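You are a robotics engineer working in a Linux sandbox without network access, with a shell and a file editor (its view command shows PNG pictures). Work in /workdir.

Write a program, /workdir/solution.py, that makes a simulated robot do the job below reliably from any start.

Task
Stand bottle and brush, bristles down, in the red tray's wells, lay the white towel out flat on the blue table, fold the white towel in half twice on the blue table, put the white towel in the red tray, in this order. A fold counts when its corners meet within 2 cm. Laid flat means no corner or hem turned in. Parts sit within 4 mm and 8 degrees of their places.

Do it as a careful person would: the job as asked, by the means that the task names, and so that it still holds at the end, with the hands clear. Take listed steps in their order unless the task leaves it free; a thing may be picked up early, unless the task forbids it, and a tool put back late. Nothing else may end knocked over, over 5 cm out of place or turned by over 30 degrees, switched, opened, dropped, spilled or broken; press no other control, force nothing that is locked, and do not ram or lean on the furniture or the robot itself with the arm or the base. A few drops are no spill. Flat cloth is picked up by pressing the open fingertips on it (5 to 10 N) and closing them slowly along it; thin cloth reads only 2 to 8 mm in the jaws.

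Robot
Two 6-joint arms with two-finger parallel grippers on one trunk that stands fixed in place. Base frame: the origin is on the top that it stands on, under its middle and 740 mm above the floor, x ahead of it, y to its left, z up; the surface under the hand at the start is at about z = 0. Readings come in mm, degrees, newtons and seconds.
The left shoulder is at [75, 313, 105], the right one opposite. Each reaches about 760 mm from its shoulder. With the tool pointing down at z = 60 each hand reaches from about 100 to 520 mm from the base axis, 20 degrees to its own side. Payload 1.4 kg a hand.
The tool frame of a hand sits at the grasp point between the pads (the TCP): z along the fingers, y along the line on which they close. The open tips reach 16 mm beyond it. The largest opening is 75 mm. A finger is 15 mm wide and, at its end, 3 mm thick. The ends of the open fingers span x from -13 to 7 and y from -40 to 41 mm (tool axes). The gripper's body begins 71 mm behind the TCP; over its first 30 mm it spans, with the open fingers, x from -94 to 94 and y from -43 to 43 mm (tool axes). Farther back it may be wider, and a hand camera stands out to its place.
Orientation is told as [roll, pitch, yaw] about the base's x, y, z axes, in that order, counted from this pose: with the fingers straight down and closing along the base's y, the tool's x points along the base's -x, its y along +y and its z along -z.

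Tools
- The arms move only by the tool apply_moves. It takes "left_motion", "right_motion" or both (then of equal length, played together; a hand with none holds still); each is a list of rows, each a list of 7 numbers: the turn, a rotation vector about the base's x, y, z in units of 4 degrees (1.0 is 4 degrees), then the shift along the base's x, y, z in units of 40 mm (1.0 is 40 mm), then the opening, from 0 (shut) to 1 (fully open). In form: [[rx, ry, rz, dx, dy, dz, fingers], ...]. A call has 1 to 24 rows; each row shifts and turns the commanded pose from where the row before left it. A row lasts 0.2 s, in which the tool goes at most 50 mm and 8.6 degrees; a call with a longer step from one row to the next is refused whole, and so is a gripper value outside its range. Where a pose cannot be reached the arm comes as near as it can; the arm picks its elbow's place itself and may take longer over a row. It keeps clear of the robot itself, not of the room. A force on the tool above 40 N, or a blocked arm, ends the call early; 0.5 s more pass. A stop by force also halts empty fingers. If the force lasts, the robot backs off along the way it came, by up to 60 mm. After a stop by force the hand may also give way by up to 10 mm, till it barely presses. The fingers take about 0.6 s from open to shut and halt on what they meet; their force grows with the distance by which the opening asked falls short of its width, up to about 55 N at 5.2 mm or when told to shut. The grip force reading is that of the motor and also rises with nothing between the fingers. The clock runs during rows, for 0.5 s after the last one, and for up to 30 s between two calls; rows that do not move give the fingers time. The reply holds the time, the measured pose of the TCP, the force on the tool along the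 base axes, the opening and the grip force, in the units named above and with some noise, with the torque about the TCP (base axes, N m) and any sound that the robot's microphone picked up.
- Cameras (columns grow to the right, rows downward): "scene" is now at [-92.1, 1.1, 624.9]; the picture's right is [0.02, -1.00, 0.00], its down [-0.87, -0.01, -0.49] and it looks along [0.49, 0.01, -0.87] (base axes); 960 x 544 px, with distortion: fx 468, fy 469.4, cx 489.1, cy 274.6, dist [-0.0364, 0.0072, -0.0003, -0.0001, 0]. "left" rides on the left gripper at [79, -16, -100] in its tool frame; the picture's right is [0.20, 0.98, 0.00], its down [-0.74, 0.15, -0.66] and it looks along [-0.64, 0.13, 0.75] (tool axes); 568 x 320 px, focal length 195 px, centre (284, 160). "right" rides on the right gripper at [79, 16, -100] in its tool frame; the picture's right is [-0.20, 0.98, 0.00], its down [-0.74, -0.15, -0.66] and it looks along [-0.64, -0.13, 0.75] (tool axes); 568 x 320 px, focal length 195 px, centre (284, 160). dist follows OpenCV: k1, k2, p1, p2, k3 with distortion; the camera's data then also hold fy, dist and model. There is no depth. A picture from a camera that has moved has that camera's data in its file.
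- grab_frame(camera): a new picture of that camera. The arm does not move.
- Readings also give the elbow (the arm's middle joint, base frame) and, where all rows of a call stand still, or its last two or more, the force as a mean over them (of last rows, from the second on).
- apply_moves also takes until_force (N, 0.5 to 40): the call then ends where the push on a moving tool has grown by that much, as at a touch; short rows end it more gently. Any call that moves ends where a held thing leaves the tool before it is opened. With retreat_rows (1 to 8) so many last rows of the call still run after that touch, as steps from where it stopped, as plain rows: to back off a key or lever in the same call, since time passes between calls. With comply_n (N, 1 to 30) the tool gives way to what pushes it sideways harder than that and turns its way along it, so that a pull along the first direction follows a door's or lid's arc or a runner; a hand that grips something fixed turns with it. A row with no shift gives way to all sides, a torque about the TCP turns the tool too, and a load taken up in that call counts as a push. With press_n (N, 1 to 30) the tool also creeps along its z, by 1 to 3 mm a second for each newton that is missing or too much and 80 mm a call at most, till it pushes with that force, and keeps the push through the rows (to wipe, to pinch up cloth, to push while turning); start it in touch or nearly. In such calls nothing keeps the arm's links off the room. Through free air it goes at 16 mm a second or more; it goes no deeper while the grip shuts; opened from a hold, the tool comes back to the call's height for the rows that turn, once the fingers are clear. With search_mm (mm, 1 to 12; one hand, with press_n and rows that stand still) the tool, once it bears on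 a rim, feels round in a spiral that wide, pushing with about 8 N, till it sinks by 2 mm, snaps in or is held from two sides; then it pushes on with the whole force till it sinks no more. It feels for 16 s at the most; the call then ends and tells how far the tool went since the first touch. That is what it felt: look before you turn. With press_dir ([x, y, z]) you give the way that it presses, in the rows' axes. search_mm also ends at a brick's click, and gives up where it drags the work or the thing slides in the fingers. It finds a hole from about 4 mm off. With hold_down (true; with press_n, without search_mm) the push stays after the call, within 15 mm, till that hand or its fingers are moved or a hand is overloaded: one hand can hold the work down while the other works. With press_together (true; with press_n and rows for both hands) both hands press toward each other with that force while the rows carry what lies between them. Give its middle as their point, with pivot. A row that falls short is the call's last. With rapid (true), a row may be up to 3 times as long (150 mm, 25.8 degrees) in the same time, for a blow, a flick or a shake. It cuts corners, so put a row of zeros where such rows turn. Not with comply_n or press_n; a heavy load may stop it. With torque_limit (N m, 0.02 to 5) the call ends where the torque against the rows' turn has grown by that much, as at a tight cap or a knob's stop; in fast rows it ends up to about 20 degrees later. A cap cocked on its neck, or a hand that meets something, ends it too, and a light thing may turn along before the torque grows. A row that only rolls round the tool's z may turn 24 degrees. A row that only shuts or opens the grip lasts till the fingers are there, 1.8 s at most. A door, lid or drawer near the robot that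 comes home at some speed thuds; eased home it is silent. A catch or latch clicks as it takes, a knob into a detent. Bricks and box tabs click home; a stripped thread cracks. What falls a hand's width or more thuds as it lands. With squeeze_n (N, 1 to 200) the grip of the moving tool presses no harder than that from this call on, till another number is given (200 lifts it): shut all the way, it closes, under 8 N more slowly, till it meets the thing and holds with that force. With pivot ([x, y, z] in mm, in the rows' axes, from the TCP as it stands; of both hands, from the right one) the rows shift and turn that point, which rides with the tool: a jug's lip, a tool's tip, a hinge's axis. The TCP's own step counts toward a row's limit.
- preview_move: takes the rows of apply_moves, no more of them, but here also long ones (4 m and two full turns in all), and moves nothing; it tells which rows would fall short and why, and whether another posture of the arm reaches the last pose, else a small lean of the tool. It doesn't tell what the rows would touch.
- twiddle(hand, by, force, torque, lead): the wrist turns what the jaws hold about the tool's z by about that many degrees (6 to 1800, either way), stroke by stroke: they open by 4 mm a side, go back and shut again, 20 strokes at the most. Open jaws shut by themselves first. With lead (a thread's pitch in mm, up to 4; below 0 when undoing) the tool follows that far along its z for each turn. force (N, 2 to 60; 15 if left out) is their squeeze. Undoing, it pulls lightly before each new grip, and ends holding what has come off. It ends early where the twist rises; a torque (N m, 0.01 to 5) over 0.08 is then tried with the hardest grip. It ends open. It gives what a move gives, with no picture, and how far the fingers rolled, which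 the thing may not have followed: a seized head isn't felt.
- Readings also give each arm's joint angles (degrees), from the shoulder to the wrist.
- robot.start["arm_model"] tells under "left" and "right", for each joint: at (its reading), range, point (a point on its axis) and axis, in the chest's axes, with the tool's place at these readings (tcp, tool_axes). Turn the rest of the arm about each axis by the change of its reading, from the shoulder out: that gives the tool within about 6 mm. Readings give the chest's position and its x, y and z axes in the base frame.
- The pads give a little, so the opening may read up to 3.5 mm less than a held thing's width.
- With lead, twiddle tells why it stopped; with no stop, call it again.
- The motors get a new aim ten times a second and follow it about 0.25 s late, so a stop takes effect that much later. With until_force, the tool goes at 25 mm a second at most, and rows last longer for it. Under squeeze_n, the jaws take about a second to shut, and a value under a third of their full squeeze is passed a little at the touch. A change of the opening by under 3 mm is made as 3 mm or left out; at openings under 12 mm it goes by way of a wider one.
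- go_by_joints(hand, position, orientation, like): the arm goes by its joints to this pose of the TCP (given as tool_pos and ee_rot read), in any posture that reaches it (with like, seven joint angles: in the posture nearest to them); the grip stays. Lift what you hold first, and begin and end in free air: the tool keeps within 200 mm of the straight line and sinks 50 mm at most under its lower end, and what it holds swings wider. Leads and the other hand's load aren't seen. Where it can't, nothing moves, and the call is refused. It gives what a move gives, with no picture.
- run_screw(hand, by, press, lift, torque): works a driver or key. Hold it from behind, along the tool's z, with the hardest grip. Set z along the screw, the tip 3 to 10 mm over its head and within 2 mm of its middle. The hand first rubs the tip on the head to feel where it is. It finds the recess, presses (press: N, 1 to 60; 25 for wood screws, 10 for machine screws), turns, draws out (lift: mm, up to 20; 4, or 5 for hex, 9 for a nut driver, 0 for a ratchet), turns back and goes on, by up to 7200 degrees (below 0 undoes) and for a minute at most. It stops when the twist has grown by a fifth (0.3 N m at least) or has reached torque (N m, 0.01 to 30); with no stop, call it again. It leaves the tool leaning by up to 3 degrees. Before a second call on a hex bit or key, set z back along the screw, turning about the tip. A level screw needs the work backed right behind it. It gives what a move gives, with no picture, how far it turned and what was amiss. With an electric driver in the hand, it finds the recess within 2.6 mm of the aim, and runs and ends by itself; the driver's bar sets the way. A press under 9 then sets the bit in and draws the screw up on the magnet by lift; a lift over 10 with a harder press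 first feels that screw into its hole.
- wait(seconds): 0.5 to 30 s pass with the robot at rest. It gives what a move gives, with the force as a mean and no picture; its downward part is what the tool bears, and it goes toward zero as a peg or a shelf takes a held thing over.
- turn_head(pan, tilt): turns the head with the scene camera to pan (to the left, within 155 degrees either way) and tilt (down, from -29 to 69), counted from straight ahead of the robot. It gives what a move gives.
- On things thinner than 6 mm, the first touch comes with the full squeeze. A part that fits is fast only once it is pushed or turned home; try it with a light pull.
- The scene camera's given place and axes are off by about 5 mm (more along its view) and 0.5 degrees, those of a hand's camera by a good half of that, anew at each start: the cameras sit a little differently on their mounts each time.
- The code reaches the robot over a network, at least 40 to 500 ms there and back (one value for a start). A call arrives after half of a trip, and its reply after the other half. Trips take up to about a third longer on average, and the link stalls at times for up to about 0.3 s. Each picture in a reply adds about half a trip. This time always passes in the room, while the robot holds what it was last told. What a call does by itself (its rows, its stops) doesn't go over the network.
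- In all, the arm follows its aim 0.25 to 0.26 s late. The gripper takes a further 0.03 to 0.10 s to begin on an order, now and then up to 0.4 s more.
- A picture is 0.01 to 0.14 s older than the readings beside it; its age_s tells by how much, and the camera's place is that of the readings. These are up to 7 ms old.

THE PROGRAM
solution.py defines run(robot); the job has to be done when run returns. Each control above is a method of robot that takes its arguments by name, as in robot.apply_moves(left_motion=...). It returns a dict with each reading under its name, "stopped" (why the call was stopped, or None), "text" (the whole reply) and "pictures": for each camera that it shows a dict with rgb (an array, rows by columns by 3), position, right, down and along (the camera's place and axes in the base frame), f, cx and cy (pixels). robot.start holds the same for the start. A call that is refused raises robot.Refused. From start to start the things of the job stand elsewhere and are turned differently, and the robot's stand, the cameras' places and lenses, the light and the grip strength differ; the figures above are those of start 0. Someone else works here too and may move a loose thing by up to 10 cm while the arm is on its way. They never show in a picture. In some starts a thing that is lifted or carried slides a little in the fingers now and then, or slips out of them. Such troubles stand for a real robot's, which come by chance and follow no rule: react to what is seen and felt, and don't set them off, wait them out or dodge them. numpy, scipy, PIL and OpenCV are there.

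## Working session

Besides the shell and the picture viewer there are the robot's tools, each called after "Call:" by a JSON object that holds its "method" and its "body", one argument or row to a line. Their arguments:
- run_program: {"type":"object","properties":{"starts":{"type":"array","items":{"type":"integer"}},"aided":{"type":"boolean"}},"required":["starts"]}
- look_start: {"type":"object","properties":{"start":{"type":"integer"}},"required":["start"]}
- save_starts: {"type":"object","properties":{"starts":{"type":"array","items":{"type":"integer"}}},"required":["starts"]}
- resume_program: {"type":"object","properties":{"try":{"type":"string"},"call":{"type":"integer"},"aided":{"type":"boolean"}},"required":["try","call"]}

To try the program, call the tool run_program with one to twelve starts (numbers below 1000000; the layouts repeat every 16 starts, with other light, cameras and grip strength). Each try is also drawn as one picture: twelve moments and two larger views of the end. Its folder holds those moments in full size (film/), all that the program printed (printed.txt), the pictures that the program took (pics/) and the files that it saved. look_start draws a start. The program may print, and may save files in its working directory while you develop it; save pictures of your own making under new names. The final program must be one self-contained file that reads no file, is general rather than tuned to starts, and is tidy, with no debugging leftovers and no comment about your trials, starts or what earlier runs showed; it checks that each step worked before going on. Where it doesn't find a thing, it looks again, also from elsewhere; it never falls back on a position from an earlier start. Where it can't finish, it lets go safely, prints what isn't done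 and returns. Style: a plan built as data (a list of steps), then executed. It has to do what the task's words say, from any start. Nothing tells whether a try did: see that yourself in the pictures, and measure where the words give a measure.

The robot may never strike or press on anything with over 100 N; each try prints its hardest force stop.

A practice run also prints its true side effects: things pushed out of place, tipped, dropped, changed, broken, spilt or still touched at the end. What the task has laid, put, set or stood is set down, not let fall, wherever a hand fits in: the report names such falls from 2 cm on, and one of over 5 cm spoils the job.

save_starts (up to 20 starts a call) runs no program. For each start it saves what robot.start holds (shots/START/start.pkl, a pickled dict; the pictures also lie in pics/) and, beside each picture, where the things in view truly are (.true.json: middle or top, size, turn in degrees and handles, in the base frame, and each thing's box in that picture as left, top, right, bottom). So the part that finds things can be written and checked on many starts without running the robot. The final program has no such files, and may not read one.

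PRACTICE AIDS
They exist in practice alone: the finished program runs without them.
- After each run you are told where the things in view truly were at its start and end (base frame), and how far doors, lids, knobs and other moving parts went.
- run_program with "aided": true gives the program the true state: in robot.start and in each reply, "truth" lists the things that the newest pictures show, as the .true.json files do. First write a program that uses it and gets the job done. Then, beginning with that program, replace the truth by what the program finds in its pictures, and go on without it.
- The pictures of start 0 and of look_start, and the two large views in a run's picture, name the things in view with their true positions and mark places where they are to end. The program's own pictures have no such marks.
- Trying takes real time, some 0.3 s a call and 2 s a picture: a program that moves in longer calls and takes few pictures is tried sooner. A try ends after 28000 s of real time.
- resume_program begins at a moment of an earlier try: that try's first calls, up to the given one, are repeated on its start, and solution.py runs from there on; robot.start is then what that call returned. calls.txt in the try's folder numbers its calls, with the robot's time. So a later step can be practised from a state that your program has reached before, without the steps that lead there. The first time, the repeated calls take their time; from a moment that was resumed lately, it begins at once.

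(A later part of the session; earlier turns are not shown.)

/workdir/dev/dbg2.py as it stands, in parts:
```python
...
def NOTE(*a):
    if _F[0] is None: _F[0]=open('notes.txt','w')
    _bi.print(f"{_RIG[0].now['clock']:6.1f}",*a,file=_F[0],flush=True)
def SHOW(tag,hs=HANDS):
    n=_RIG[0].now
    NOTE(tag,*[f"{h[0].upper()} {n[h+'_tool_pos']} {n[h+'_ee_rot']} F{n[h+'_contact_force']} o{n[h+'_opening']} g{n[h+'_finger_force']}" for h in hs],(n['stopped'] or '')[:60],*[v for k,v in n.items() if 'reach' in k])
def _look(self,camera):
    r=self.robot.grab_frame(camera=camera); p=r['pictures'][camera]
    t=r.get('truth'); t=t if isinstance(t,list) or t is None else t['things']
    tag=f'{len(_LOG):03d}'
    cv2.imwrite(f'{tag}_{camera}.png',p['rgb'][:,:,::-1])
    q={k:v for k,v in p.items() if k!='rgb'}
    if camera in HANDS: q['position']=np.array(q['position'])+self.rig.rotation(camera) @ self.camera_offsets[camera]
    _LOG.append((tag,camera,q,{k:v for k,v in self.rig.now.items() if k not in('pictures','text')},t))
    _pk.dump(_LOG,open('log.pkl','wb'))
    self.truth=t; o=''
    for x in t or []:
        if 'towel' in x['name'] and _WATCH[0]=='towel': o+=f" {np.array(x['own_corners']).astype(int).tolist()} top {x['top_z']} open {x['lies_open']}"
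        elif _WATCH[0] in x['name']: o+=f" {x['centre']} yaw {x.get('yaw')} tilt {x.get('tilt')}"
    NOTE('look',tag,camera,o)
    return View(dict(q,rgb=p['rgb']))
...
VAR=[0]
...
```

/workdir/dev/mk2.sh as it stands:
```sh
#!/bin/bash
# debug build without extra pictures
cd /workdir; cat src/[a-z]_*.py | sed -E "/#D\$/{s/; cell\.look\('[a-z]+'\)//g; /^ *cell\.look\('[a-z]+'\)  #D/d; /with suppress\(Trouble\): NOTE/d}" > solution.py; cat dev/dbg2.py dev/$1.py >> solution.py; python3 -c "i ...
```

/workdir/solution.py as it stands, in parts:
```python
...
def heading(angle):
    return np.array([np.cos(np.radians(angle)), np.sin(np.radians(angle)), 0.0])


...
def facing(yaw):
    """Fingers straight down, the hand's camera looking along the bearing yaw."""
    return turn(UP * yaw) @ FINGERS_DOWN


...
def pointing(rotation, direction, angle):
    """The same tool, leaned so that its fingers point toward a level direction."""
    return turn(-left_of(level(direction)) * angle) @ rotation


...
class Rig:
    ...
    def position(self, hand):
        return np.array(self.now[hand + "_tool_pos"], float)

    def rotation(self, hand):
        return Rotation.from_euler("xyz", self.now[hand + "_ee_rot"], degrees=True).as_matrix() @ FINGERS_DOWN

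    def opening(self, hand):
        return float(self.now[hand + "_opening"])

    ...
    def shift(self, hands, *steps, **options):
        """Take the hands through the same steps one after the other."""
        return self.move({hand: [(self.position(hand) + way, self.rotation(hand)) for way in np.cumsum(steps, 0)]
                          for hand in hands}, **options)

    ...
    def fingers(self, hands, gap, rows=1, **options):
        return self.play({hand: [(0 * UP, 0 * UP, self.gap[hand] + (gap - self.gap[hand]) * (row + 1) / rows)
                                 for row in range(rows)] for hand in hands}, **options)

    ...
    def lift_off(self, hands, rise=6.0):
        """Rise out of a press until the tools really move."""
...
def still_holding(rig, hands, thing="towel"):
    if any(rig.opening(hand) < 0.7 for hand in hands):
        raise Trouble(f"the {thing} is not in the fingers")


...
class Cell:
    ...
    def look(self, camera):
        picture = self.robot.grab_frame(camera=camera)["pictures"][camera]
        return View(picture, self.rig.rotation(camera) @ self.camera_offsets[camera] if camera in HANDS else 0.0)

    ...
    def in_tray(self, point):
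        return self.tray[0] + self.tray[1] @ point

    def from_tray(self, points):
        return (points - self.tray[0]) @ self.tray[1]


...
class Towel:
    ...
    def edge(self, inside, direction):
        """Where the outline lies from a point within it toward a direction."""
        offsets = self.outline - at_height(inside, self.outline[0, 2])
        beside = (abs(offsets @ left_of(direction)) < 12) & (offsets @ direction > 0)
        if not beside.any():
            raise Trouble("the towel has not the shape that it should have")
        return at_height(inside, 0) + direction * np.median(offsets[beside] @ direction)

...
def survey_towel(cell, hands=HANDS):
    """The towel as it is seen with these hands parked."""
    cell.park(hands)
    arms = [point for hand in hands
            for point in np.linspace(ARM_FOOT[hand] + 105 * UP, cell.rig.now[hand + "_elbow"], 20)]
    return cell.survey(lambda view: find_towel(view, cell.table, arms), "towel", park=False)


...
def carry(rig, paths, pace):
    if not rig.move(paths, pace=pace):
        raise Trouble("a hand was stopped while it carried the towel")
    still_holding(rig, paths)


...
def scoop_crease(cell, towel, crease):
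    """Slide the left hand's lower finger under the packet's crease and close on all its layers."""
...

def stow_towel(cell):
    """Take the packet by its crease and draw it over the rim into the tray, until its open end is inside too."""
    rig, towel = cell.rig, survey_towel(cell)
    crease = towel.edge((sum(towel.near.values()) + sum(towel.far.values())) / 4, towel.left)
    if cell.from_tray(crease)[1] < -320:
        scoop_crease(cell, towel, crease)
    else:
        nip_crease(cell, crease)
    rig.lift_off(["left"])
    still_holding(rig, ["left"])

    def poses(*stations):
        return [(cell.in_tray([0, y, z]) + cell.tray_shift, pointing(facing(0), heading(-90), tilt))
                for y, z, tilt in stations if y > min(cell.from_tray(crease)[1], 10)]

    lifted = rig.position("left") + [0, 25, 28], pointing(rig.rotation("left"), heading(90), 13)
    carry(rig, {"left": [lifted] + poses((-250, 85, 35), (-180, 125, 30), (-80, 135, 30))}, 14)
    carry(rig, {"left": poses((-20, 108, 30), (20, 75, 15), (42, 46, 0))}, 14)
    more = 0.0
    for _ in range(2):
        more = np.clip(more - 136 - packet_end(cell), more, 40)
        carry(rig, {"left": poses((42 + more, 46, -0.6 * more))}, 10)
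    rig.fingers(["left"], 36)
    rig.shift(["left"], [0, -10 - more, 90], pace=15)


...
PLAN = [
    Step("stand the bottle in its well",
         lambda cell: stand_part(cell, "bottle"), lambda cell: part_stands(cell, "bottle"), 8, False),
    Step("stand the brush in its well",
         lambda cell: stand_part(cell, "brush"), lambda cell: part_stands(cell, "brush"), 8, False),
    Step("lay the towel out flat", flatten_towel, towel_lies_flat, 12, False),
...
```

```bash
cd /workdir; cp solution.py final_072.py; cat dev/p4.py; cat > dev/p14.py <<'P'

def _corners(rig):
    t=rig.now.get('truth'); t=t if isinstance(t,list) else t['things']
    return np.array([x for x in t if 'towel' in x['name']][0]['own_corners'],float)
_VARS={
 'low': [(-180,125,30),(-80,135,30),(-20,108,30),(20,75,15),(42,46,0)],
 'mid': [(-180,150,30),(-90,190,30),(-45,172,30),(-5,125,30),(25,78,15),(42,46,0)],
 'hang':[(-240,190,25),(-200,255,15),(-140,255,10),(-125,215,15),(-88,178,25),(-30,125,30),(18,80,15),(42,46,0)],
 'high':[(-220,175,25),(-150,222,20),(-100,215,20),(-65,180,25),(-20,128,30),(20,80,15),(42,46,0)],
}
def stow_exp(cell):
    rig, towel = cell.rig, survey_towel(cell)
    c=_corners(rig); o=[1,0,3,2] if c[1,2]<c[0,2] else [0,1,2,3]
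    first=c[o]-c[o[0]]
    def rec(tag):
        c=_corners(rig)[o]; d=c-c[0]-first
        NOTE('VAR',tag,np.round(d[1:,:2]).astype(int).tolist(),'tail',np.round(cell.from_tray(c[0])[:2]).astype(int).tolist(),'z',np.round(c[:,2]).astype(int).tolist(),'o',rig.opening('left'))
    crease = towel.edge((sum(towel.near.values()) + sum(towel.far.values())) / 4, towel.left)
    scoop_crease(cell, towel, crease)
    rig.lift_off(["left"]); SHOW('crease', ['left'])
    still_holding(rig, ["left"]); rec('grip')
    def poses(*stations):
        return [(cell.in_tray([0, y, z]) + cell.tray_shift, pointing(facing(0), heading(-90), tilt)) for y, z, tilt in stations]
    lifted = rig.position("left") + [0, 25, 28], pointing(rig.rotation("left"), heading(90), 13)
    carry(rig, {"left": [lifted] + poses((-280, 85, 35))}, 14)
    names=['hang','mid','high','low']; k=VAR[0]%3; names=names[k:3]+names[:k]+['low']; names=names+names[:3]
    for i,name in enumerate(names):
        rec('pre')
        carry(rig, {"left": poses(*_VARS[name])}, 14); rec(name)
        carry(rig, {"left": poses((57,46,-9))}, 10); rec(name+'+'); cell.look('scene')
        if i==len(names)-1: break
        carry(rig, {"left": poses((30,80,10),(-40,170,20),(-90,255,15),(-330,255,25),(-400,215,35),(-360,170,35),(-310,115,35),(-260,85,35))}, 22)
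    rig.fingers(["left"], 36)
    rig.shift(["left"], [0, -25, 90], pace=15); rec('end')
PLAN[-1]=PLAN[-1]._replace(act=stow_exp,tries=2)
stow_exp.__name__='stow_towel'
P
bash dev/mk2.sh p14
```

```text
1677:        carry(rig, {"left": poses((57,46,-9))}, 10); rec(name+'+'); cell.look('scene')
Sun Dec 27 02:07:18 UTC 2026
```

Call:
{"method": "run_program", "body": {
  "starts": [152,153,154,155,156,157,158,159,160,161,162,163],
  "aided": true
}}

```text
start 152: the program ran to its end; ended at 761 s after 412 calls; force stops 4, the hardest at 40 N; side effects: blot towel on the floor; picture: runs/073_start152/film.png
truly, at the start (base frame, mm): green spotter bottle middle [464.0, 70.0, 62.0], turned -161.0 degrees; tamping brush middle [482.0, 248.0, 53.0], turned 1.0 degrees; white towel middle [281.0, -312.0, 9.0], its own corners [[329.0, -391.0, 9.0], [418.0, -111.0, 18.0], [119.0, -232.0, 3.0], [197.0, -511.0, 3.0]], 66% lying open; blue table top [265.0, -90.0, 0.0], turned -90.0 degrees; red tray top [265.0, 68.0, 4.0], turned 90.0 degrees; red tray middle [265.0, 100.0, 18.0], turned 90.0 degrees; red carpet disc middle [291.0, -670.0, 24.0], turned 90.0 degrees; blue carpet disc middle [237.0, -670.0, 24.0], turned 90.0 degrees; disc stand middle [210.0, -670.0, 9.0], turned 90.0 degrees; green carpet disc middle [183.0, -670.0, 24.0], turned 90.0 degrees
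truly, at the end (base frame, mm): green spotter bottle middle [220.0, 231.0, 66.0], turned -121.0 degrees; tamping brush middle [310.0, 231.0, 57.0], turned -88.0 degrees; white towel middle [642.0, -374.0, -724.0], its own corners [[829.0, -435.0, -737.0], [628.0, -510.0, -737.0], [559.0, -378.0, -737.0], [658.0, -201.0, -707.0]], 42% lying open; blue table top [265.0, -90.0, 0.0], turned -90.0 degrees; red tray top [265.0, 67.0, 4.0], turned 90.0 degrees; collecting vial middle [144.0, -765.0, 28.0], turned 90.0 degrees; white extractor lid middle [65.0, -845.0, 21.0], turned 90.0 degrees; collecting vial middle [196.0, -765.0, 28.0], turned 90.0 degrees; disc stand middle [210.0, -670.0, 9.0], turned 90.0 degrees; collecting vial middle [248.0, -765.0, 28.0], turned 90.0 degrees; leaflet middle [-109.0, -970.0, 133.0], turned 90.0 degrees; blue carpet disc middle [237.0, -670.0, 24.0], turned 90.0 degrees; collecting vial middle [300.0, -765.0, 28.0], turned 90.0 degrees; residue extractor middle [222.0, -960.0, 46.0], turned 90.0 degrees; red carpet disc middle [291.0, -670.0, 24.0], turned 90.0 degrees
lay the towel out flat: the towel is not in the fingers
lay the towel out flat: the towel's second corner could not be taken
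lay the towel out flat: the towel's second corner could not be taken
lay the towel out flat: the towel is not to be seen
lay the towel out flat: the towel is not to be seen
lay the towel out flat: the towel is not to be seen
lay the towel out flat: the towel is not to be seen
lay the towel out flat: the towel is not to be seen
lay the towel out flat: the towel is not to be seen
lay the towel out flat: the towel is not to be seen
lay the towel out flat: the towel is not to be seen
lay the towel out flat: the towel is not to be seen
lay the towel out flat: the towel is not to be seen
lay the towel out flat: the towel is not to be seen
lay the towel out flat: the towel is not to be seen
lay the towel out flat: the towel is not to be seen
lay the towel out flat: the towel is not to be seen
lay the towel out flat: the towel is not to be seen
Not done: lay the towel out flat; fold the towel in half; draw the folded towel in line with the tray; fold the towel in half again; put the towel in the tray

start 153: the program ran to its end; ended at 584 s after 311 calls; force stops 1, the hardest at 53 N; side effects: none; picture: runs/073_start153/film.png
truly, at the start (base frame, mm): green spotter bottle middle [423.0, 122.0, 62.0], turned -107.0 degrees; tamping brush middle [537.0, 190.0, 53.0], turned 138.0 degrees; white towel middle [300.0, -242.0, 9.0], its own corners [[330.0, -330.0, 9.0], [477.0, -75.0, 18.0], [160.0, -129.0, 3.0], [175.0, -418.0, 3.0]], 66% lying open; blue table top [265.0, 10.0, 0.0], turned -90.0 degrees; red tray top [265.0, 168.0, 4.0], turned 90.0 degrees; red tray middle [265.0, 200.0, 18.0], turned 90.0 degrees; red carpet disc middle [291.0, -570.0, 24.0], turned 90.0 degrees; blue carpet disc middle [237.0, -570.0, 24.0], turned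 90.0 degrees; disc stand middle [210.0, -570.0, 9.0], turned 90.0 degrees; green carpet disc middle [183.0, -570.0, 24.0], turned 90.0 degrees; collecting vial middle [300.0, -665.0, 28.0], turned 90.0 degrees; yellow carpet disc middle [129.0, -570.0, 24.0], turned 90.0 degrees; collecting vial middle [248.0, -665.0, 28.0], turned 90.0 degrees; collecting vial middle [196.0, -665.0, 28.0], turned 90.0 degrees
truly, at the end (base frame, mm): green spotter bottle middle [220.0, 332.0, 66.0], turned -125.0 degrees; tamping brush middle [310.0, 331.0, 57.0], turned 90.0 degrees; white towel middle [258.0, 151.0, 19.0], its own corners [[270.0, 19.0, 50.0], [302.0, 105.0, 7.0], [331.0, 66.0, 17.0], [261.0, 31.0, 50.0]], 28% lying open; blue table top [265.0, 10.0, 0.0], turned -90.0 degrees; red tray top [265.0, 168.0, 4.0], turned 90.0 degrees; white extractor lid middle [65.0, -745.0, 21.0], turned 90.0 degrees; leaflet middle [-109.0, -870.0, 133.0], turned 90.0 degrees; collecting vial middle [144.0, -665.0, 28.0], turned 90.0 degrees; collecting vial middle [196.0, -665.0, 28.0], turned 90.0 degrees; clear press plate middle [75.0, 830.0, 20.0], turned 90.0 degrees; yellow carpet disc middle [129.0, -570.0, 24.0], turned 90.0 degrees; residue extractor middle [222.0, -860.0, 46.0], turned 90.0 degrees; collecting vial middle [248.0, -665.0, 28.0], turned 90.0 degrees; green carpet disc middle [183.0, -570.0, 24.0], turned 90.0 degrees; plate board middle [165.0, 830.0, 9.0], turned 90.0 degrees; disc stand middle [210.0, -570.0, 9.0], turned 90.0 degrees
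put the towel in the tray: an arm was stopped on its way
Not done: put the towel in the tray

start 154: the program ran to its end; ended at 748 s after 390 calls; force stops 0; side effects: none; picture: runs/073_start154/film.png
truly, at the start (base frame, mm): green spotter bottle middle [436.0, 232.0, 62.0], turned 79.0 degrees; tamping brush middle [416.0, 381.0, 53.0], turned 150.0 degrees; white towel middle [277.0, -216.0, 9.0], its own corners [[331.0, -292.0, 9.0], [397.0, -5.0, 18.0], [109.0, -149.0, 3.0], [209.0, -421.0, 3.0]], 67% lying open; blue table top [265.0, 10.0, 0.0], turned -90.0 degrees; red tray top [265.0, 168.0, 4.0], turned 90.0 degrees; red tray middle [265.0, 200.0, 18.0], turned 90.0 degrees; red carpet disc middle [291.0, -570.0, 24.0], turned 90.0 degrees; blue carpet disc middle [237.0, -570.0, 24.0], turned 90.0 degrees; clear press plate middle [255.0, 830.0, 20.0], turned 90.0 degrees; disc stand middle [210.0, -570.0, 9.0], turned 90.0 degrees; clear press plate middle [165.0, 830.0, 20.0], turned 90.0 degrees; plate board middle [165.0, 830.0, 9.0], turned 90.0 degrees; green carpet disc middle [183.0, -570.0, 24.0], turned 90.0 degrees; clear press plate middle [75.0, 830.0, 20.0], turned 90.0 degrees; collecting vial middle [300.0, -665.0, 28.0], turned 90.0 degrees; yellow carpet disc middle [129.0, -570.0, 24.0], turned 90.0 degrees
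truly, at the end (base frame, mm): green spotter bottle middle [221.0, 332.0, 66.0], turned 45.0 degrees; tamping brush middle [310.0, 330.0, 57.0], turned 90.0 degrees; white towel middle [257.0, 136.0, 23.0], its own corners [[213.0, -5.0, 18.0], [330.0, 77.0, 7.0], [344.0, 81.0, 11.0], [253.0, -11.0, 13.0]], 31% lying open; red tray top [265.0, 168.0, 4.0], turned 90.0 degrees; white extractor lid middle [65.0, -745.0, 21.0], turned 90.0 degrees; collecting vial middle [144.0, -665.0, 28.0], turned 90.0 degrees; leaflet middle [-109.0, -870.0, 133.0], turned 90.0 degrees; collecting vial middle [196.0, -665.0, 28.0], turned 90.0 degrees; clear press plate middle [75.0, 830.0, 20.0], turned 90.0 degrees; yellow carpet disc middle [129.0, -570.0, 24.0], turned 90.0 degrees; residue extractor middle [222.0, -860.0, 46.0], turned 90.0 degrees; collecting vial middle [248.0, -665.0, 28.0], turned 90.0 degrees; green carpet disc middle [183.0, -570.0, 24.0], turned 90.0 degrees; plate board middle [165.0, 830.0, 9.0], turned 90.0 degrees; disc stand middle [210.0, -570.0, 9.0], turned 90.0 degrees; blue carpet disc middle [237.0, -570.0, 24.0], turned 90.0 degrees
put the towel in the tray: the fingers have not come down to the table
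Not done: put the towel in the tray

start 155: the program ran to its end; ended at 629 s after 314 calls; force stops 0; side effects: none; picture: runs/073_start155/film.png
truly, at the start (base frame, mm): green spotter bottle middle [423.0, 241.0, 62.0], turned -60.0 degrees; tamping brush middle [512.0, 304.0, 53.0], turned 76.0 degrees; white towel middle [294.0, -281.0, 9.0], its own corners [[349.0, -356.0, 9.0], [411.0, -68.0, 18.0], [125.0, -217.0, 3.0], [230.0, -487.0, 3.0]], 67% lying open; blue table top [265.0, -40.0, 0.0], turned -90.0 degrees; red tray top [265.0, 118.0, 4.0], turned 90.0 degrees; red tray middle [265.0, 150.0, 18.0], turned 90.0 degrees; red carpet disc middle [291.0, -620.0, 24.0], turned 90.0 degrees; blue carpet disc middle [237.0, -620.0, 24.0], turned 90.0 degrees; disc stand middle [210.0, -620.0, 9.0], turned 90.0 degrees; green carpet disc middle [183.0, -620.0, 24.0], turned 90.0 degrees; yellow carpet disc middle [129.0, -620.0, 24.0], turned 90.0 degrees; collecting vial middle [300.0, -715.0, 28.0], turned 90.0 degrees
truly, at the end (base frame, mm): green spotter bottle middle [220.0, 281.0, 66.0], turned -22.0 degrees; tamping brush middle [310.0, 282.0, 57.0], turned 90.0 degrees; white towel middle [254.0, 80.0, 21.0], its own corners [[155.0, -20.0, 3.0], [313.0, 65.0, 7.0], [357.0, 32.0, 20.0], [161.0, -43.0, 29.0]], 31% lying open; blue table top [265.0, -40.0, 0.0], turned -90.0 degrees; red tray top [265.0, 118.0, 4.0], turned 90.0 degrees; white extractor lid middle [65.0, -795.0, 21.0], turned 90.0 degrees; collecting vial middle [144.0, -715.0, 28.0], turned 90.0 degrees; leaflet middle [-109.0, -920.0, 133.0], turned 90.0 degrees; clear press plate middle [75.0, 780.0, 20.0], turned 90.0 degrees; yellow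 carpet disc middle [129.0, -620.0, 24.0], turned 90.0 degrees; collecting vial middle [196.0, -715.0, 28.0], turned 90.0 degrees; plate board middle [165.0, 780.0, 9.0], turned 90.0 degrees; green carpet disc middle [183.0, -620.0, 24.0], turned 90.0 degrees; collecting vial middle [248.0, -715.0, 28.0], turned 90.0 degrees; clear press plate middle [255.0, 780.0, 20.0], turned 90.0 degrees; residue extractor middle [222.0, -910.0, 46.0], turned 90.0 degrees
put the towel in the tray: the fingers have not come down to the table
Not done: put the towel in the tray

start 156: the program ran to its end; ended at 468 s after 260 calls; force stops 0; side effects: none; picture: runs/073_start156/film.png
truly, at the start (base frame, mm): green spotter bottle middle [416.0, 241.0, 62.0], turned -156.0 degrees; tamping brush middle [432.0, 111.0, 53.0], turned -105.0 degrees; white towel middle [322.0, -236.0, 9.0], its own corners [[321.0, -329.0, 9.0], [544.0, -138.0, 18.0], [227.0, -83.0, 3.0], [146.0, -362.0, 3.0]], 67% lying open; blue table top [265.0, 10.0, 0.0], turned -90.0 degrees; red tray top [265.0, 168.0, 4.0], turned 90.0 degrees; red tray middle [265.0, 200.0, 18.0], turned 90.0 degrees; red carpet disc middle [291.0, -570.0, 24.0], turned 90.0 degrees; blue carpet disc middle [237.0, -570.0, 24.0], turned 90.0 degrees; disc stand middle [210.0, -570.0, 9.0], turned 90.0 degrees; green carpet disc middle [183.0, -570.0, 24.0], turned 90.0 degrees; collecting vial middle [300.0, -665.0, 28.0], turned 90.0 degrees; yellow carpet disc middle [129.0, -570.0, 24.0], turned 90.0 degrees; collecting vial middle [248.0, -665.0, 28.0], turned 90.0 degrees; collecting vial middle [196.0, -665.0, 28.0], turned 90.0 degrees
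truly, at the end (base frame, mm): green spotter bottle middle [213.0, 331.0, 66.0], turned 162.0 degrees; tamping brush middle [303.0, 323.0, 57.0], turned -95.0 degrees; white towel middle [241.0, 21.0, 33.0], its own corners [[319.0, 52.0, 16.0], [292.0, 73.0, 7.0], [334.0, -33.0, 3.0], [311.0, 23.0, 5.0]], 20% lying open; red tray top [245.0, 164.0, 4.0], turned 85.0 degrees; white extractor lid middle [65.0, -745.0, 21.0], turned 90.0 degrees; leaflet middle [-109.0, -870.0, 133.0], turned 90.0 degrees; collecting vial middle [144.0, -665.0, 28.0], turned 90.0 degrees; collecting vial middle [196.0, -665.0, 28.0], turned 90.0 degrees; residue extractor middle [222.0, -860.0, 46.0], turned 90.0 degrees; yellow carpet disc middle [129.0, -570.0, 24.0], turned 90.0 degrees; collecting vial middle [248.0, -665.0, 28.0], turned 90.0 degrees; green carpet disc middle [183.0, -570.0, 24.0], turned 90.0 degrees; disc stand middle [210.0, -570.0, 9.0], turned 90.0 degrees; blue carpet disc middle [237.0, -570.0, 24.0], turned 90.0 degrees; collecting vial middle [300.0, -665.0, 28.0], turned 90.0 degrees; red carpet disc middle [291.0, -570.0, 24.0], turned 90.0 degrees
put the towel in the tray: a hand was stopped while it carried the towel
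put the towel in the tray: the towel is not in the fingers
Not done: put the towel in the tray

start 157: the program ran to its end; ended at 504 s after 282 calls; force stops 0; side effects: none; picture: runs/073_start157/film.png
truly, at the start (base frame, mm): green spotter bottle middle [494.0, 352.0, 62.0], turned -1.0 degrees; tamping brush middle [427.0, 180.0, 53.0], turned 75.0 degrees; white towel middle [329.0, -194.0, 9.0], its own corners [[340.0, -286.0, 9.0], [536.0, -66.0, 18.0], [214.0, -54.0, 3.0], [171.0, -341.0, 3.0]], 67% lying open; blue table top [265.0, 10.0, 0.0], turned -90.0 degrees; red tray top [265.0, 168.0, 4.0], turned 90.0 degrees; red tray middle [265.0, 200.0, 18.0], turned 90.0 degrees; red carpet disc middle [291.0, -570.0, 24.0], turned 90.0 degrees; blue carpet disc middle [237.0, -570.0, 24.0], turned 90.0 degrees; disc stand middle [210.0, -570.0, 9.0], turned 90.0 degrees; clear press plate middle [255.0, 830.0, 20.0], turned 90.0 degrees; green carpet disc middle [183.0, -570.0, 24.0], turned 90.0 degrees; clear press plate middle [165.0, 830.0, 20.0], turned 90.0 degrees; plate board middle [165.0, 830.0, 9.0], turned 90.0 degrees; collecting vial middle [300.0, -665.0, 28.0], turned 90.0 degrees; yellow carpet disc middle [129.0, -570.0, 24.0], turned 90.0 degrees; clear press plate middle [75.0, 830.0, 20.0], turned 90.0 degrees
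truly, at the end (base frame, mm): green spotter bottle middle [221.0, 332.0, 66.0], turned 37.0 degrees; tamping brush middle [309.0, 331.0, 57.0], turned 90.0 degrees; white towel middle [255.0, 146.0, 22.0], its own corners [[186.0, -9.0, 48.0], [307.0, 77.0, 7.0], [325.0, 94.0, 15.0], [155.0, 29.0, 46.0]], 28% lying open; blue table top [265.0, 10.0, 0.0], turned -90.0 degrees; red tray top [265.0, 168.0, 4.0], turned 90.0 degrees; white extractor lid middle [65.0, -745.0, 21.0], turned 90.0 degrees; leaflet middle [-109.0, -870.0, 133.0], turned 90.0 degrees; collecting vial middle [144.0, -665.0, 28.0], turned 90.0 degrees; clear press plate middle [75.0, 830.0, 20.0], turned 90.0 degrees; collecting vial middle [196.0, -665.0, 28.0], turned 90.0 degrees; residue extractor middle [222.0, -860.0, 46.0], turned 90.0 degrees; plate board middle [165.0, 830.0, 9.0], turned 90.0 degrees; yellow carpet disc middle [129.0, -570.0, 24.0], turned 90.0 degrees; collecting vial middle [248.0, -665.0, 28.0], turned 90.0 degrees; green carpet disc middle [183.0, -570.0, 24.0], turned 90.0 degrees; disc stand middle [210.0, -570.0, 9.0], turned 90.0 degrees
put the towel in the tray: the fingers have not come down to the table
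Not done: put the towel in the tray

start 158: the program ran to its end; ended at 488 s after 288 calls; force stops 0; side effects: none; picture: runs/073_start158/film.png
truly, at the start (base frame, mm): green spotter bottle middle [414.0, 442.0, 62.0], turned -119.0 degrees; tamping brush middle [508.0, 315.0, 53.0], turned 20.0 degrees; white towel middle [238.0, -129.0, 9.0], its own corners [[279.0, -212.0, 9.0], [391.0, 60.0, 18.0], [83.0, -36.0, 3.0], [138.0, -321.0, 3.0]], 67% lying open; blue table top [265.0, 60.0, 0.0], turned -90.0 degrees; red tray top [265.0, 218.0, 4.0], turned 90.0 degrees; red carpet disc middle [291.0, -520.0, 24.0], turned 90.0 degrees; red tray middle [265.0, 250.0, 18.0], turned 90.0 degrees; blue carpet disc middle [237.0, -520.0, 24.0], turned 90.0 degrees; disc stand middle [210.0, -520.0, 9.0], turned 90.0 degrees; green carpet disc middle [183.0, -520.0, 24.0], turned 90.0 degrees; collecting vial middle [300.0, -615.0, 28.0], turned 90.0 degrees; yellow carpet disc middle [129.0, -520.0, 24.0], turned 90.0 degrees; collecting vial middle [248.0, -615.0, 28.0], turned 90.0 degrees; clear press plate middle [165.0, 880.0, 20.0], turned 90.0 degrees; clear press plate middle [255.0, 880.0, 20.0], turned 90.0 degrees; plate board middle [165.0, 880.0, 9.0], turned 90.0 degrees
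truly, at the end (base frame, mm): green spotter bottle middle [221.0, 382.0, 66.0], turned -81.0 degrees; tamping brush middle [310.0, 382.0, 57.0], turned 90.0 degrees; white towel middle [260.0, 236.0, 16.0], its own corners [[328.0, 126.0, 8.0], [356.0, 159.0, 7.0], [357.0, 166.0, 13.0], [304.0, 123.0, 12.0]], 29% lying open; blue table top [265.0, 60.0, 0.0], turned -90.0 degrees; red tray top [265.0, 218.0, 4.0], turned 90.0 degrees; leaflet middle [-109.0, -820.0, 133.0], turned 90.0 degrees; white extractor lid middle [65.0, -695.0, 21.0], turned 90.0 degrees; residue extractor middle [222.0, -810.0, 46.0], turned 90.0 degrees; collecting vial middle [196.0, -615.0, 28.0], turned 90.0 degrees; yellow carpet disc middle [129.0, -520.0, 24.0], turned 90.0 degrees; collecting vial middle [248.0, -615.0, 28.0], turned 90.0 degrees; green carpet disc middle [183.0, -520.0, 24.0], turned 90.0 degrees; collecting vial middle [300.0, -615.0, 28.0], turned 90.0 degrees; disc stand middle [210.0, -520.0, 9.0], turned 90.0 degrees; blue carpet disc middle [237.0, -520.0, 24.0], turned 90.0 degrees; red carpet disc middle [291.0, -520.0, 24.0], turned 90.0 degrees
fold the towel in half: the towel is not in the fingers

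start 159: the program ran to its end; ended at 693 s after 362 calls; force stops 0; side effects: kit brush is still touched; picture: runs/073_start159/film.png
truly, at the start (base frame, mm): green spotter bottle middle [537.0, 229.0, 62.0], turned -44.0 degrees; tamping brush middle [499.0, 307.0, 53.0], turned 177.0 degrees; white towel middle [246.0, -147.0, 9.0], its own corners [[295.0, -226.0, 9.0], [380.0, 56.0, 18.0], [83.0, -69.0, 3.0], [165.0, -348.0, 3.0]], 67% lying open; blue table top [265.0, 110.0, 0.0], turned -90.0 degrees; red tray top [265.0, 268.0, 4.0], turned 90.0 degrees; red tray middle [265.0, 300.0, 18.0], turned 90.0 degrees; red carpet disc middle [291.0, -470.0, 24.0], turned 90.0 degrees; disc stand middle [210.0, -470.0, 9.0], turned 90.0 degrees; green carpet disc middle [183.0, -470.0, 24.0], turned 90.0 degrees; collecting vial middle [300.0, -565.0, 28.0], turned 90.0 degrees; collecting vial middle [248.0, -565.0, 28.0], turned 90.0 degrees; yellow carpet disc middle [129.0, -470.0, 24.0], turned 90.0 degrees; collecting vial middle [196.0, -565.0, 28.0], turned 90.0 degrees; collecting vial middle [144.0, -565.0, 28.0], turned 90.0 degrees
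truly, at the end (base frame, mm): green spotter bottle middle [213.0, 424.0, 66.0], turned -34.0 degrees; white towel middle [233.0, 237.0, 23.0], its own corners [[178.0, 94.0, 22.0], [288.0, 169.0, 9.0], [353.0, 209.0, 7.0], [129.0, 120.0, 43.0]], 32% lying open; blue table top [265.0, 110.0, 0.0], turned -90.0 degrees; red tray top [258.0, 260.0, 4.0], turned 90.0 degrees; leaflet middle [-109.0, -770.0, 133.0], turned 90.0 degrees; white extractor lid middle [65.0, -645.0, 21.0], turned 90.0 degrees; residue extractor middle [222.0, -760.0, 46.0], turned 90.0 degrees; collecting vial middle [144.0, -565.0, 28.0], turned 90.0 degrees; collecting vial middle [196.0, -565.0, 28.0], turned 90.0 degrees; collecting vial middle [248.0, -565.0, 28.0], turned 90.0 degrees; yellow carpet disc middle [129.0, -470.0, 24.0], turned 90.0 degrees; green carpet disc middle [183.0, -470.0, 24.0], turned 90.0 degrees; collecting vial middle [300.0, -565.0, 28.0], turned 90.0 degrees; disc stand middle [210.0, -470.0, 9.0], turned 90.0 degrees; blue carpet disc middle [237.0, -470.0, 24.0], turned 90.0 degrees; red carpet disc middle [291.0, -470.0, 24.0], turned 90.0 degrees
Not done: put the towel in the tray

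start 160: the program ran to its end; ended at 588 s after 314 calls; force stops 0; side effects: none; picture: runs/073_start160/film.png
truly, at the start (base frame, mm): green spotter bottle middle [471.0, 396.0, 62.0], turned 180.0 degrees; tamping brush middle [511.0, 201.0, 53.0], turned -144.0 degrees; white towel middle [343.0, -215.0, 9.0], its own corners [[350.0, -307.0, 9.0], [555.0, -96.0, 18.0], [234.0, -71.0, 3.0], [179.0, -355.0, 3.0]], 67% lying open; blue table top [265.0, 10.0, 0.0], turned -90.0 degrees; red tray top [265.0, 168.0, 4.0], turned 90.0 degrees; red tray middle [265.0, 200.0, 18.0], turned 90.0 degrees; red carpet disc middle [291.0, -570.0, 24.0], turned 90.0 degrees; blue carpet disc middle [237.0, -570.0, 24.0], turned 90.0 degrees; clear press plate middle [255.0, 830.0, 20.0], turned 90.0 degrees; disc stand middle [210.0, -570.0, 9.0], turned 90.0 degrees; clear press plate middle [165.0, 830.0, 20.0], turned 90.0 degrees; green carpet disc middle [183.0, -570.0, 24.0], turned 90.0 degrees; plate board middle [165.0, 830.0, 9.0], turned 90.0 degrees; clear press plate middle [75.0, 830.0, 20.0], turned 90.0 degrees; collecting vial middle [300.0, -665.0, 28.0], turned 90.0 degrees; yellow carpet disc middle [129.0, -570.0, 24.0], turned 90.0 degrees
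truly, at the end (base frame, mm): green spotter bottle middle [221.0, 331.0, 66.0], turned -150.0 degrees; tamping brush middle [311.0, 331.0, 57.0], turned -90.0 degrees; white towel middle [251.0, 148.0, 24.0], its own corners [[212.0, -11.0, 45.0], [326.0, 80.0, 7.0], [324.0, 83.0, 13.0], [199.0, 11.0, 44.0]], 31% lying open; blue table top [265.0, 10.0, 0.0], turned -90.0 degrees; white extractor lid middle [65.0, -745.0, 21.0], turned 90.0 degrees; leaflet middle [-109.0, -870.0, 133.0], turned 90.0 degrees; collecting vial middle [144.0, -665.0, 28.0], turned 90.0 degrees; collecting vial middle [196.0, -665.0, 28.0], turned 90.0 degrees; residue extractor middle [222.0, -860.0, 46.0], turned 90.0 degrees; yellow carpet disc middle [129.0, -570.0, 24.0], turned 90.0 degrees; plate board middle [165.0, 830.0, 9.0], turned 90.0 degrees; collecting vial middle [248.0, -665.0, 28.0], turned 90.0 degrees; green carpet disc middle [183.0, -570.0, 24.0], turned 90.0 degrees; disc stand middle [210.0, -570.0, 9.0], turned 90.0 degrees; blue carpet disc middle [237.0, -570.0, 24.0], turned 90.0 degrees; collecting vial middle [300.0, -665.0, 28.0], turned 90.0 degrees
put the towel in the tray: the fingers have not come down to the table
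Not done: put the towel in the tray

start 161: the program ran to its end; ended at 462 s after 287 calls; force stops 0; side effects: none; picture: runs/073_start161/film.png
truly, at the start (base frame, mm): green spotter bottle middle [452.0, 267.0, 62.0], turned 42.0 degrees; tamping brush middle [479.0, 104.0, 53.0], turned 165.0 degrees; white towel middle [327.0, -183.0, 9.0], its own corners [[318.0, -276.0, 9.0], [557.0, -104.0, 18.0], [245.0, -23.0, 3.0], [141.0, -293.0, 3.0]], 67% lying open; blue table top [265.0, 10.0, 0.0], turned -90.0 degrees; red tray top [265.0, 168.0, 4.0], turned 90.0 degrees; red tray middle [265.0, 200.0, 18.0], turned 90.0 degrees; red carpet disc middle [291.0, -570.0, 24.0], turned 90.0 degrees; blue carpet disc middle [237.0, -570.0, 24.0], turned 90.0 degrees; disc stand middle [210.0, -570.0, 9.0], turned 90.0 degrees; green carpet disc middle [183.0, -570.0, 24.0], turned 90.0 degrees; clear press plate middle [255.0, 830.0, 20.0], turned 90.0 degrees; clear press plate middle [165.0, 830.0, 20.0], turned 90.0 degrees; plate board middle [165.0, 830.0, 9.0], turned 90.0 degrees; collecting vial middle [300.0, -665.0, 28.0], turned 90.0 degrees; yellow carpet disc middle [129.0, -570.0, 24.0], turned 90.0 degrees; clear press plate middle [75.0, 830.0, 20.0], turned 90.0 degrees
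truly, at the end (base frame, mm): green spotter bottle middle [224.0, 293.0, 66.0], turned 1.0 degrees; tamping brush middle [313.0, 291.0, 57.0], turned -90.0 degrees; white towel middle [268.0, -65.0, 25.0], its own corners [[336.0, -64.0, 8.0], [343.0, -55.0, 3.0], [339.0, -117.0, 3.0], [325.0, -69.0, 7.0]], 17% lying open; blue table top [265.0, 10.0, 0.0], turned -90.0 degrees; red tray top [269.0, 128.0, 4.0], turned 90.0 degrees; white extractor lid middle [65.0, -745.0, 21.0], turned 90.0 degrees; leaflet middle [-109.0, -870.0, 133.0], turned 90.0 degrees; collecting vial middle [196.0, -665.0, 28.0], turned 90.0 degrees; residue extractor middle [222.0, -860.0, 46.0], turned 90.0 degrees; yellow carpet disc middle [129.0, -570.0, 24.0], turned 90.0 degrees; collecting vial middle [248.0, -665.0, 28.0], turned 90.0 degrees; green carpet disc middle [183.0, -570.0, 24.0], turned 90.0 degrees; disc stand middle [210.0, -570.0, 9.0], turned 90.0 degrees; blue carpet disc middle [237.0, -570.0, 24.0], turned 90.0 degrees; collecting vial middle [300.0, -665.0, 28.0], turned 90.0 degrees; red carpet disc middle [291.0, -570.0, 24.0], turned 90.0 degrees
put the towel in the tray: a hand was stopped while it carried the towel
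put the towel in the tray: the towel is not in the fingers
Not done: put the towel in the tray

start 162: the program ran to its end; ended at 508 s after 299 calls; force stops 0; side effects: none; picture: runs/073_start162/film.png
truly, at the start (base frame, mm): green spotter bottle middle [456.0, 115.0, 62.0], turned 118.0 degrees; tamping brush middle [476.0, 297.0, 53.0], turned 25.0 degrees; white towel middle [354.0, -200.0, 9.0], its own corners [[397.0, -282.0, 9.0], [503.0, -8.0, 18.0], [198.0, -110.0, 3.0], [258.0, -394.0, 3.0]], 67% lying open; blue table top [265.0, 10.0, 0.0], turned -90.0 degrees; red tray top [265.0, 168.0, 4.0], turned 90.0 degrees; red tray middle [265.0, 200.0, 18.0], turned 90.0 degrees; red carpet disc middle [291.0, -570.0, 24.0], turned 90.0 degrees; blue carpet disc middle [237.0, -570.0, 24.0], turned 90.0 degrees; disc stand middle [210.0, -570.0, 9.0], turned 90.0 degrees; green carpet disc middle [183.0, -570.0, 24.0], turned 90.0 degrees; collecting vial middle [300.0, -665.0, 28.0], turned 90.0 degrees; yellow carpet disc middle [129.0, -570.0, 24.0], turned 90.0 degrees; collecting vial middle [248.0, -665.0, 28.0], turned 90.0 degrees; collecting vial middle [196.0, -665.0, 28.0], turned 90.0 degrees
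truly, at the end (base frame, mm): green spotter bottle middle [221.0, 332.0, 66.0], turned 99.0 degrees; tamping brush middle [311.0, 331.0, 57.0], turned 90.0 degrees; white towel middle [268.0, 174.0, 16.0], its own corners [[298.0, 45.0, 8.0], [342.0, 75.0, 7.0], [331.0, 73.0, 11.0], [286.0, 51.0, 13.0]], 29% lying open; blue table top [265.0, 10.0, 0.0], turned -90.0 degrees; red tray top [265.0, 168.0, 4.0], turned 90.0 degrees; white extractor lid middle [65.0, -745.0, 21.0], turned 90.0 degrees; collecting vial middle [144.0, -665.0, 28.0], turned 90.0 degrees; leaflet middle [-109.0, -870.0, 133.0], turned 90.0 degrees; collecting vial middle [196.0, -665.0, 28.0], turned 90.0 degrees; clear press plate middle [75.0, 830.0, 20.0], turned 90.0 degrees; yellow carpet disc middle [129.0, -570.0, 24.0], turned 90.0 degrees; residue extractor middle [222.0, -860.0, 46.0], turned 90.0 degrees; collecting vial middle [248.0, -665.0, 28.0], turned 90.0 degrees; green carpet disc middle [183.0, -570.0, 24.0], turned 90.0 degrees; plate board middle [165.0, 830.0, 9.0], turned 90.0 degrees; disc stand middle [210.0, -570.0, 9.0], turned 90.0 degrees

start 163: the program ran to its end; ended at 482 s after 294 calls; force stops 0; side effects: none; picture: runs/073_start163/film.png
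truly, at the start (base frame, mm): green spotter bottle middle [426.0, 75.0, 62.0], turned -162.0 degrees; tamping brush middle [414.0, 279.0, 53.0], turned -138.0 degrees; white towel middle [285.0, -236.0, 9.0], its own corners [[341.0, -310.0, 9.0], [401.0, -22.0, 18.0], [116.0, -173.0, 3.0], [222.0, -443.0, 3.0]], 67% lying open; blue table top [265.0, 10.0, 0.0], turned -90.0 degrees; red tray top [265.0, 168.0, 4.0], turned 90.0 degrees; red tray middle [265.0, 200.0, 18.0], turned 90.0 degrees; red carpet disc middle [291.0, -570.0, 24.0], turned 90.0 degrees; blue carpet disc middle [237.0, -570.0, 24.0], turned 90.0 degrees; disc stand middle [210.0, -570.0, 9.0], turned 90.0 degrees; green carpet disc middle [183.0, -570.0, 24.0], turned 90.0 degrees; collecting vial middle [300.0, -665.0, 28.0], turned 90.0 degrees; yellow carpet disc middle [129.0, -570.0, 24.0], turned 90.0 degrees; collecting vial middle [248.0, -665.0, 28.0], turned 90.0 degrees; collecting vial middle [196.0, -665.0, 28.0], turned 90.0 degrees
truly, at the end (base frame, mm): green spotter bottle middle [220.0, 331.0, 66.0], turned -174.0 degrees; tamping brush middle [310.0, 331.0, 57.0], turned -90.0 degrees; white towel middle [259.0, 174.0, 19.0], its own corners [[273.0, 44.0, 7.0], [324.0, 84.0, 7.0], [359.0, 102.0, 7.0], [280.0, 50.0, 11.0]], 30% lying open; blue table top [265.0, 10.0, 0.0], turned -90.0 degrees; red tray top [265.0, 168.0, 4.0], turned 90.0 degrees; white extractor lid middle [65.0, -745.0, 21.0], turned 90.0 degrees; leaflet middle [-109.0, -870.0, 133.0], turned 90.0 degrees; collecting vial middle [144.0, -665.0, 28.0], turned 90.0 degrees; collecting vial middle [196.0, -665.0, 28.0], turned 90.0 degrees; yellow carpet disc middle [129.0, -570.0, 24.0],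 turned 90.0 degrees; residue extractor middle [222.0, -860.0, 46.0], turned 90.0 degrees; collecting vial middle [248.0, -665.0, 28.0], turned 90.0 degrees; green carpet disc middle [183.0, -570.0, 24.0], turned 90.0 degrees; plate board middle [165.0, 830.0, 9.0], turned 90.0 degrees; disc stand middle [210.0, -570.0, 9.0], turned 90.0 degrees; blue carpet disc middle [237.0, -570.0, 24.0], turned 90.0 degrees
```

```bash
cd /workdir; cp final_072.py solution.py; for s in 153 154 155 157 158 160 162 163; do echo $s; grep VAR runs/073_start$s/notes.txt | head -5 | cut -c8-150; done; python3 dev/sum.py 073 f2 | cut -c1-130
```

```text
153
VAR grip [[0, 0], [0, 0], [1, 1]] tail [67, -637] z [3, 8, 14, 22] o 8.6
VAR pre [[0, 0], [0, 1], [1, 2]] tail [65, -458] z [3, 8, 14, 22] o 8.5
VAR mid [[-5, -10], [-8, -6], [-3, -4]] tail [81, -126] z [7, 10, 17, 25] o 8.3
VAR mid+ [[-6, -10], [-9, -6], [-4, -5]] tail [79, -125] z [7, 10, 16, 25] o 8.3
VAR pre [[19, -60], [10, -93], [30, -89]] tail [32, -346] z [3, 3, 13, 28] o 8.2
154
VAR grip [[1, 0], [1, 0], [0, 1]] tail [57, -631] z [3, 8, 6, 17] o 7.8
VAR pre [[1, 0], [1, 0], [1, 1]] tail [49, -448] z [3, 8, 6, 17] o 7.8
VAR high [[-10, -12], [-8, -1], [-6, -1]] tail [69, -126] z [7, 9, 11, 21] o 7.4
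VAR high+ [[-10, -11], [-8, 1], [-6, 1]] tail [69, -122] z [7, 10, 11, 20] o 7.4
VAR pre [[-10, -13], [7, -22], [8, -52]] tail [50, -337] z [3, 3, 3, 25] o 7.0
155
VAR grip [[-1, 0], [0, 0], [0, 0]] tail [69, -625] z [3, 9, 7, 22] o 7.6
VAR pre [[1, 1], [3, 0], [1, -1]] tail [75, -445] z [3, 9, 7, 22] o 7.2
VAR mid [[-2, -3], [4, -5], [4, -7]] tail [82, -129] z [7, 12, 21, 26] o 3.4
VAR mid+ [[-1, -1], [5, -2], [5, -5]] tail [84, -116] z [7, 12, 12, 24] o 3.4
VAR pre [[-36, 64], [-43, 92], [-14, -50]] tail [75, -339] z [3, 4, 3, 3] o 3.4
157
VAR grip [[-1, 0], [-1, 1], [3, 4]] tail [65, -623] z [3, 10, 13, 22] o 8.4
VAR pre [[1, 1], [1, 0], [4, 2]] tail [82, -429] z [3, 9, 13, 22] o 8.0
VAR hang [[-5, -17], [-11, -17], [9, -12]] tail [74, -92] z [7, 8, 14, 23] o 7.2
VAR hang+ [[-7, -14], [-11, -13], [9, -8]] tail [75, -90] z [7, 8, 15, 23] o 7.2
VAR pre [[6, -16], [-8, -44], [28, -83]] tail [62, -316] z [3, 4, 3, 6] o 6.5
158
VAR grip [[0, 0], [0, 1], [0, 2]] tail [68, -628] z [3, 9, 11, 19] o 8.4
VAR pre [[0, 0], [1, 2], [0, 3]] tail [61, -436] z [3, 10, 11, 19] o 8.4
VAR mid [[1, 1], [8, 10], [14, 11]] tail [60, -111] z [7, 12, 15, 19] o 8.4
VAR mid+ [[2, 1], [10, 12], [15, 14]] tail [60, -102] z [7, 13, 16, 19] o 8.4
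VAR pre [[0, -9], [-6, 2], [18, -72]] tail [76, -304] z [9, 3, 2, 3] o 8.0
160
VAR grip [[0, -1], [-1, 0], [1, 2]] tail [73, -620] z [3, 8, 14, 22] o 7.8
VAR pre [[1, -1], [0, 0], [3, 4]] tail [72, -424] z [3, 8, 14, 22] o 7.8
VAR mid [[-2, -12], [0, -3], [12, 5]] tail [72, -109] z [7, 10, 17, 25] o 7.4
VAR mid+ [[-1, -12], [0, -3], [12, 5]] tail [72, -104] z [7, 10, 17, 25] o 7.4
VAR pre [[-5, -2], [-13, -21], [6, -52]] tail [68, -318] z [9, 3, 3, 19] o 7.1
162
VAR grip [[0, 0], [0, 0], [0, 0]] tail [78, -632] z [3, 15, 14, 20] o 8.6
VAR pre [[0, 1], [0, 0], [0, 0]] tail [97, -439] z [3, 15, 14, 20] o 8.3
VAR hang [[-12, -18], [-21, -23], [-13, -35]] tail [104, -95] z [7, 10, 12, 13] o 8.3
VAR hang+ [[-12, -18], [-22, -22], [-13, -30]] tail [104, -95] z [7, 10, 13, 15] o 8.3
VAR pre [[-13, -23], [-16, -39], [1, -57]] tail [92, -358] z [3, 3, 13, 19] o 8.1
163
VAR grip [[1, 0], [1, 0], [1, 2]] tail [57, -641] z [3, 9, 12, 19] o 8.0
VAR pre [[0, 0], [1, 0], [1, 2]] tail [69, -456] z [3, 9, 12, 19] o 8.0
VAR hang [[-14, -14], [-15, -6], [-7, -7]] tail [78, -118] z [7, 10, 15, 20] o 7.5
VAR hang+ [[-14, -11], [-15, -3], [-6, -4]] tail [76, -112] z [7, 11, 16, 20] o 7.5
VAR pre [[-10, -9], [-11, -28], [11, -61]] tail [87, -337] z [4, 3, 2, 12] o 7.2
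152 lay the towel out flat: the towel is not in the fingers; lay the towel out flat: the towel's second corner could not be taken;
153 D L(-1,-11) R(0,-4) c2 335,-17 c1 329,-439| F2 o7.7 c0(2,-5) c2(-4,4) c3(-3,-4) S11| ST o8.6 c0(-32,-86) c2(29,-39) c3(-41,-74
154 D L(0,-9) R(-2,-1) c2 338,-15 c1 326,-435| F2 o4.1 c0(0,-3) c2(19,-6) c3(8,-17) S20| ST o7.8 c0(-117,-82) c2(14,5) c3(-77,-88)
155 D L(4,-10) R(3,-5) c2 345,-65 c1 327,-486| F2 o4.2 c0(5,-5) c2(-13,-3) c3(-4,-22) S22| ST o7.6 c0(-158,-85) c2(44,-33) c3(-152
156 D L(2,-13) R(3,2) c2 342,-20 c1 322,-441| F2 o4.5 c0(3,1) c2(-3,2) c3(0,-5) S8| ST o8.4 c0(25,-19) c2(26,-109) c3(9,-53) S112 
157 D L(7,-11) R(0,-7) c2 334,-13 c1 328,-433| F2 o4.6 c0(2,-7) c2(-16,-1) c3(-5,-10) S19| ST o8.4 c0(-121,-86) c2(18,17) c3(-152,
158 D L(-10,-7) R(-5,-1) c2 345,29 c1 333,-392| F2 o4.0 c0(-4,-2) c2(-4,0) c3(-18,-19) S26| ST o8.4 c0(-28,-33) c2(1,7) c3(-52,-36
159 D L(2,-8) R(-2,-6) c2 332,86 c1 337,-334| F2 o4.6 c0(-1,-7) c2(-1,12) c3(5,7) S19| ST o8.4 c0(-112,-74) c2(65,39) c3(-160,-49)
160 D L(3,-9) R(-2,-5) c2 343,-18 c1 336,-439| F2 o4.3 c0(-2,-4) c2(-6,-2) c3(-1,-10) S10| ST o7.8 c0(-114,-90) c2(-2,3) c3(-127,-
161 D L(-8,-10) R(-9,-6) c2 346,-19 c1 338,-439| F2 o5.9 c0(-8,-6) c2(-8,-5) c3(-17,-12) S21| ST o8.6 c0(-6,-9) c2(-3,-65) c3(-18,
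162 D L(-7,-7) R(0,1) c2 345,-23 c1 328,-442| F2 o7.8 c0(2,0) c2(-7,4) c3(-12,-3) S14| ST o8.6 c0(-44,-30) c2(-11,-2) c3(-56,-24) 
163 D L(-9,-10) R(-2,-3) c2 343,-16 c1 324,-437| F2 o4.0 c0(-1,-4) c2(1,-4) c3(-11,-11) S16| ST o8.0 c0(-51,-40) c2(35,18) c3(-44,
```

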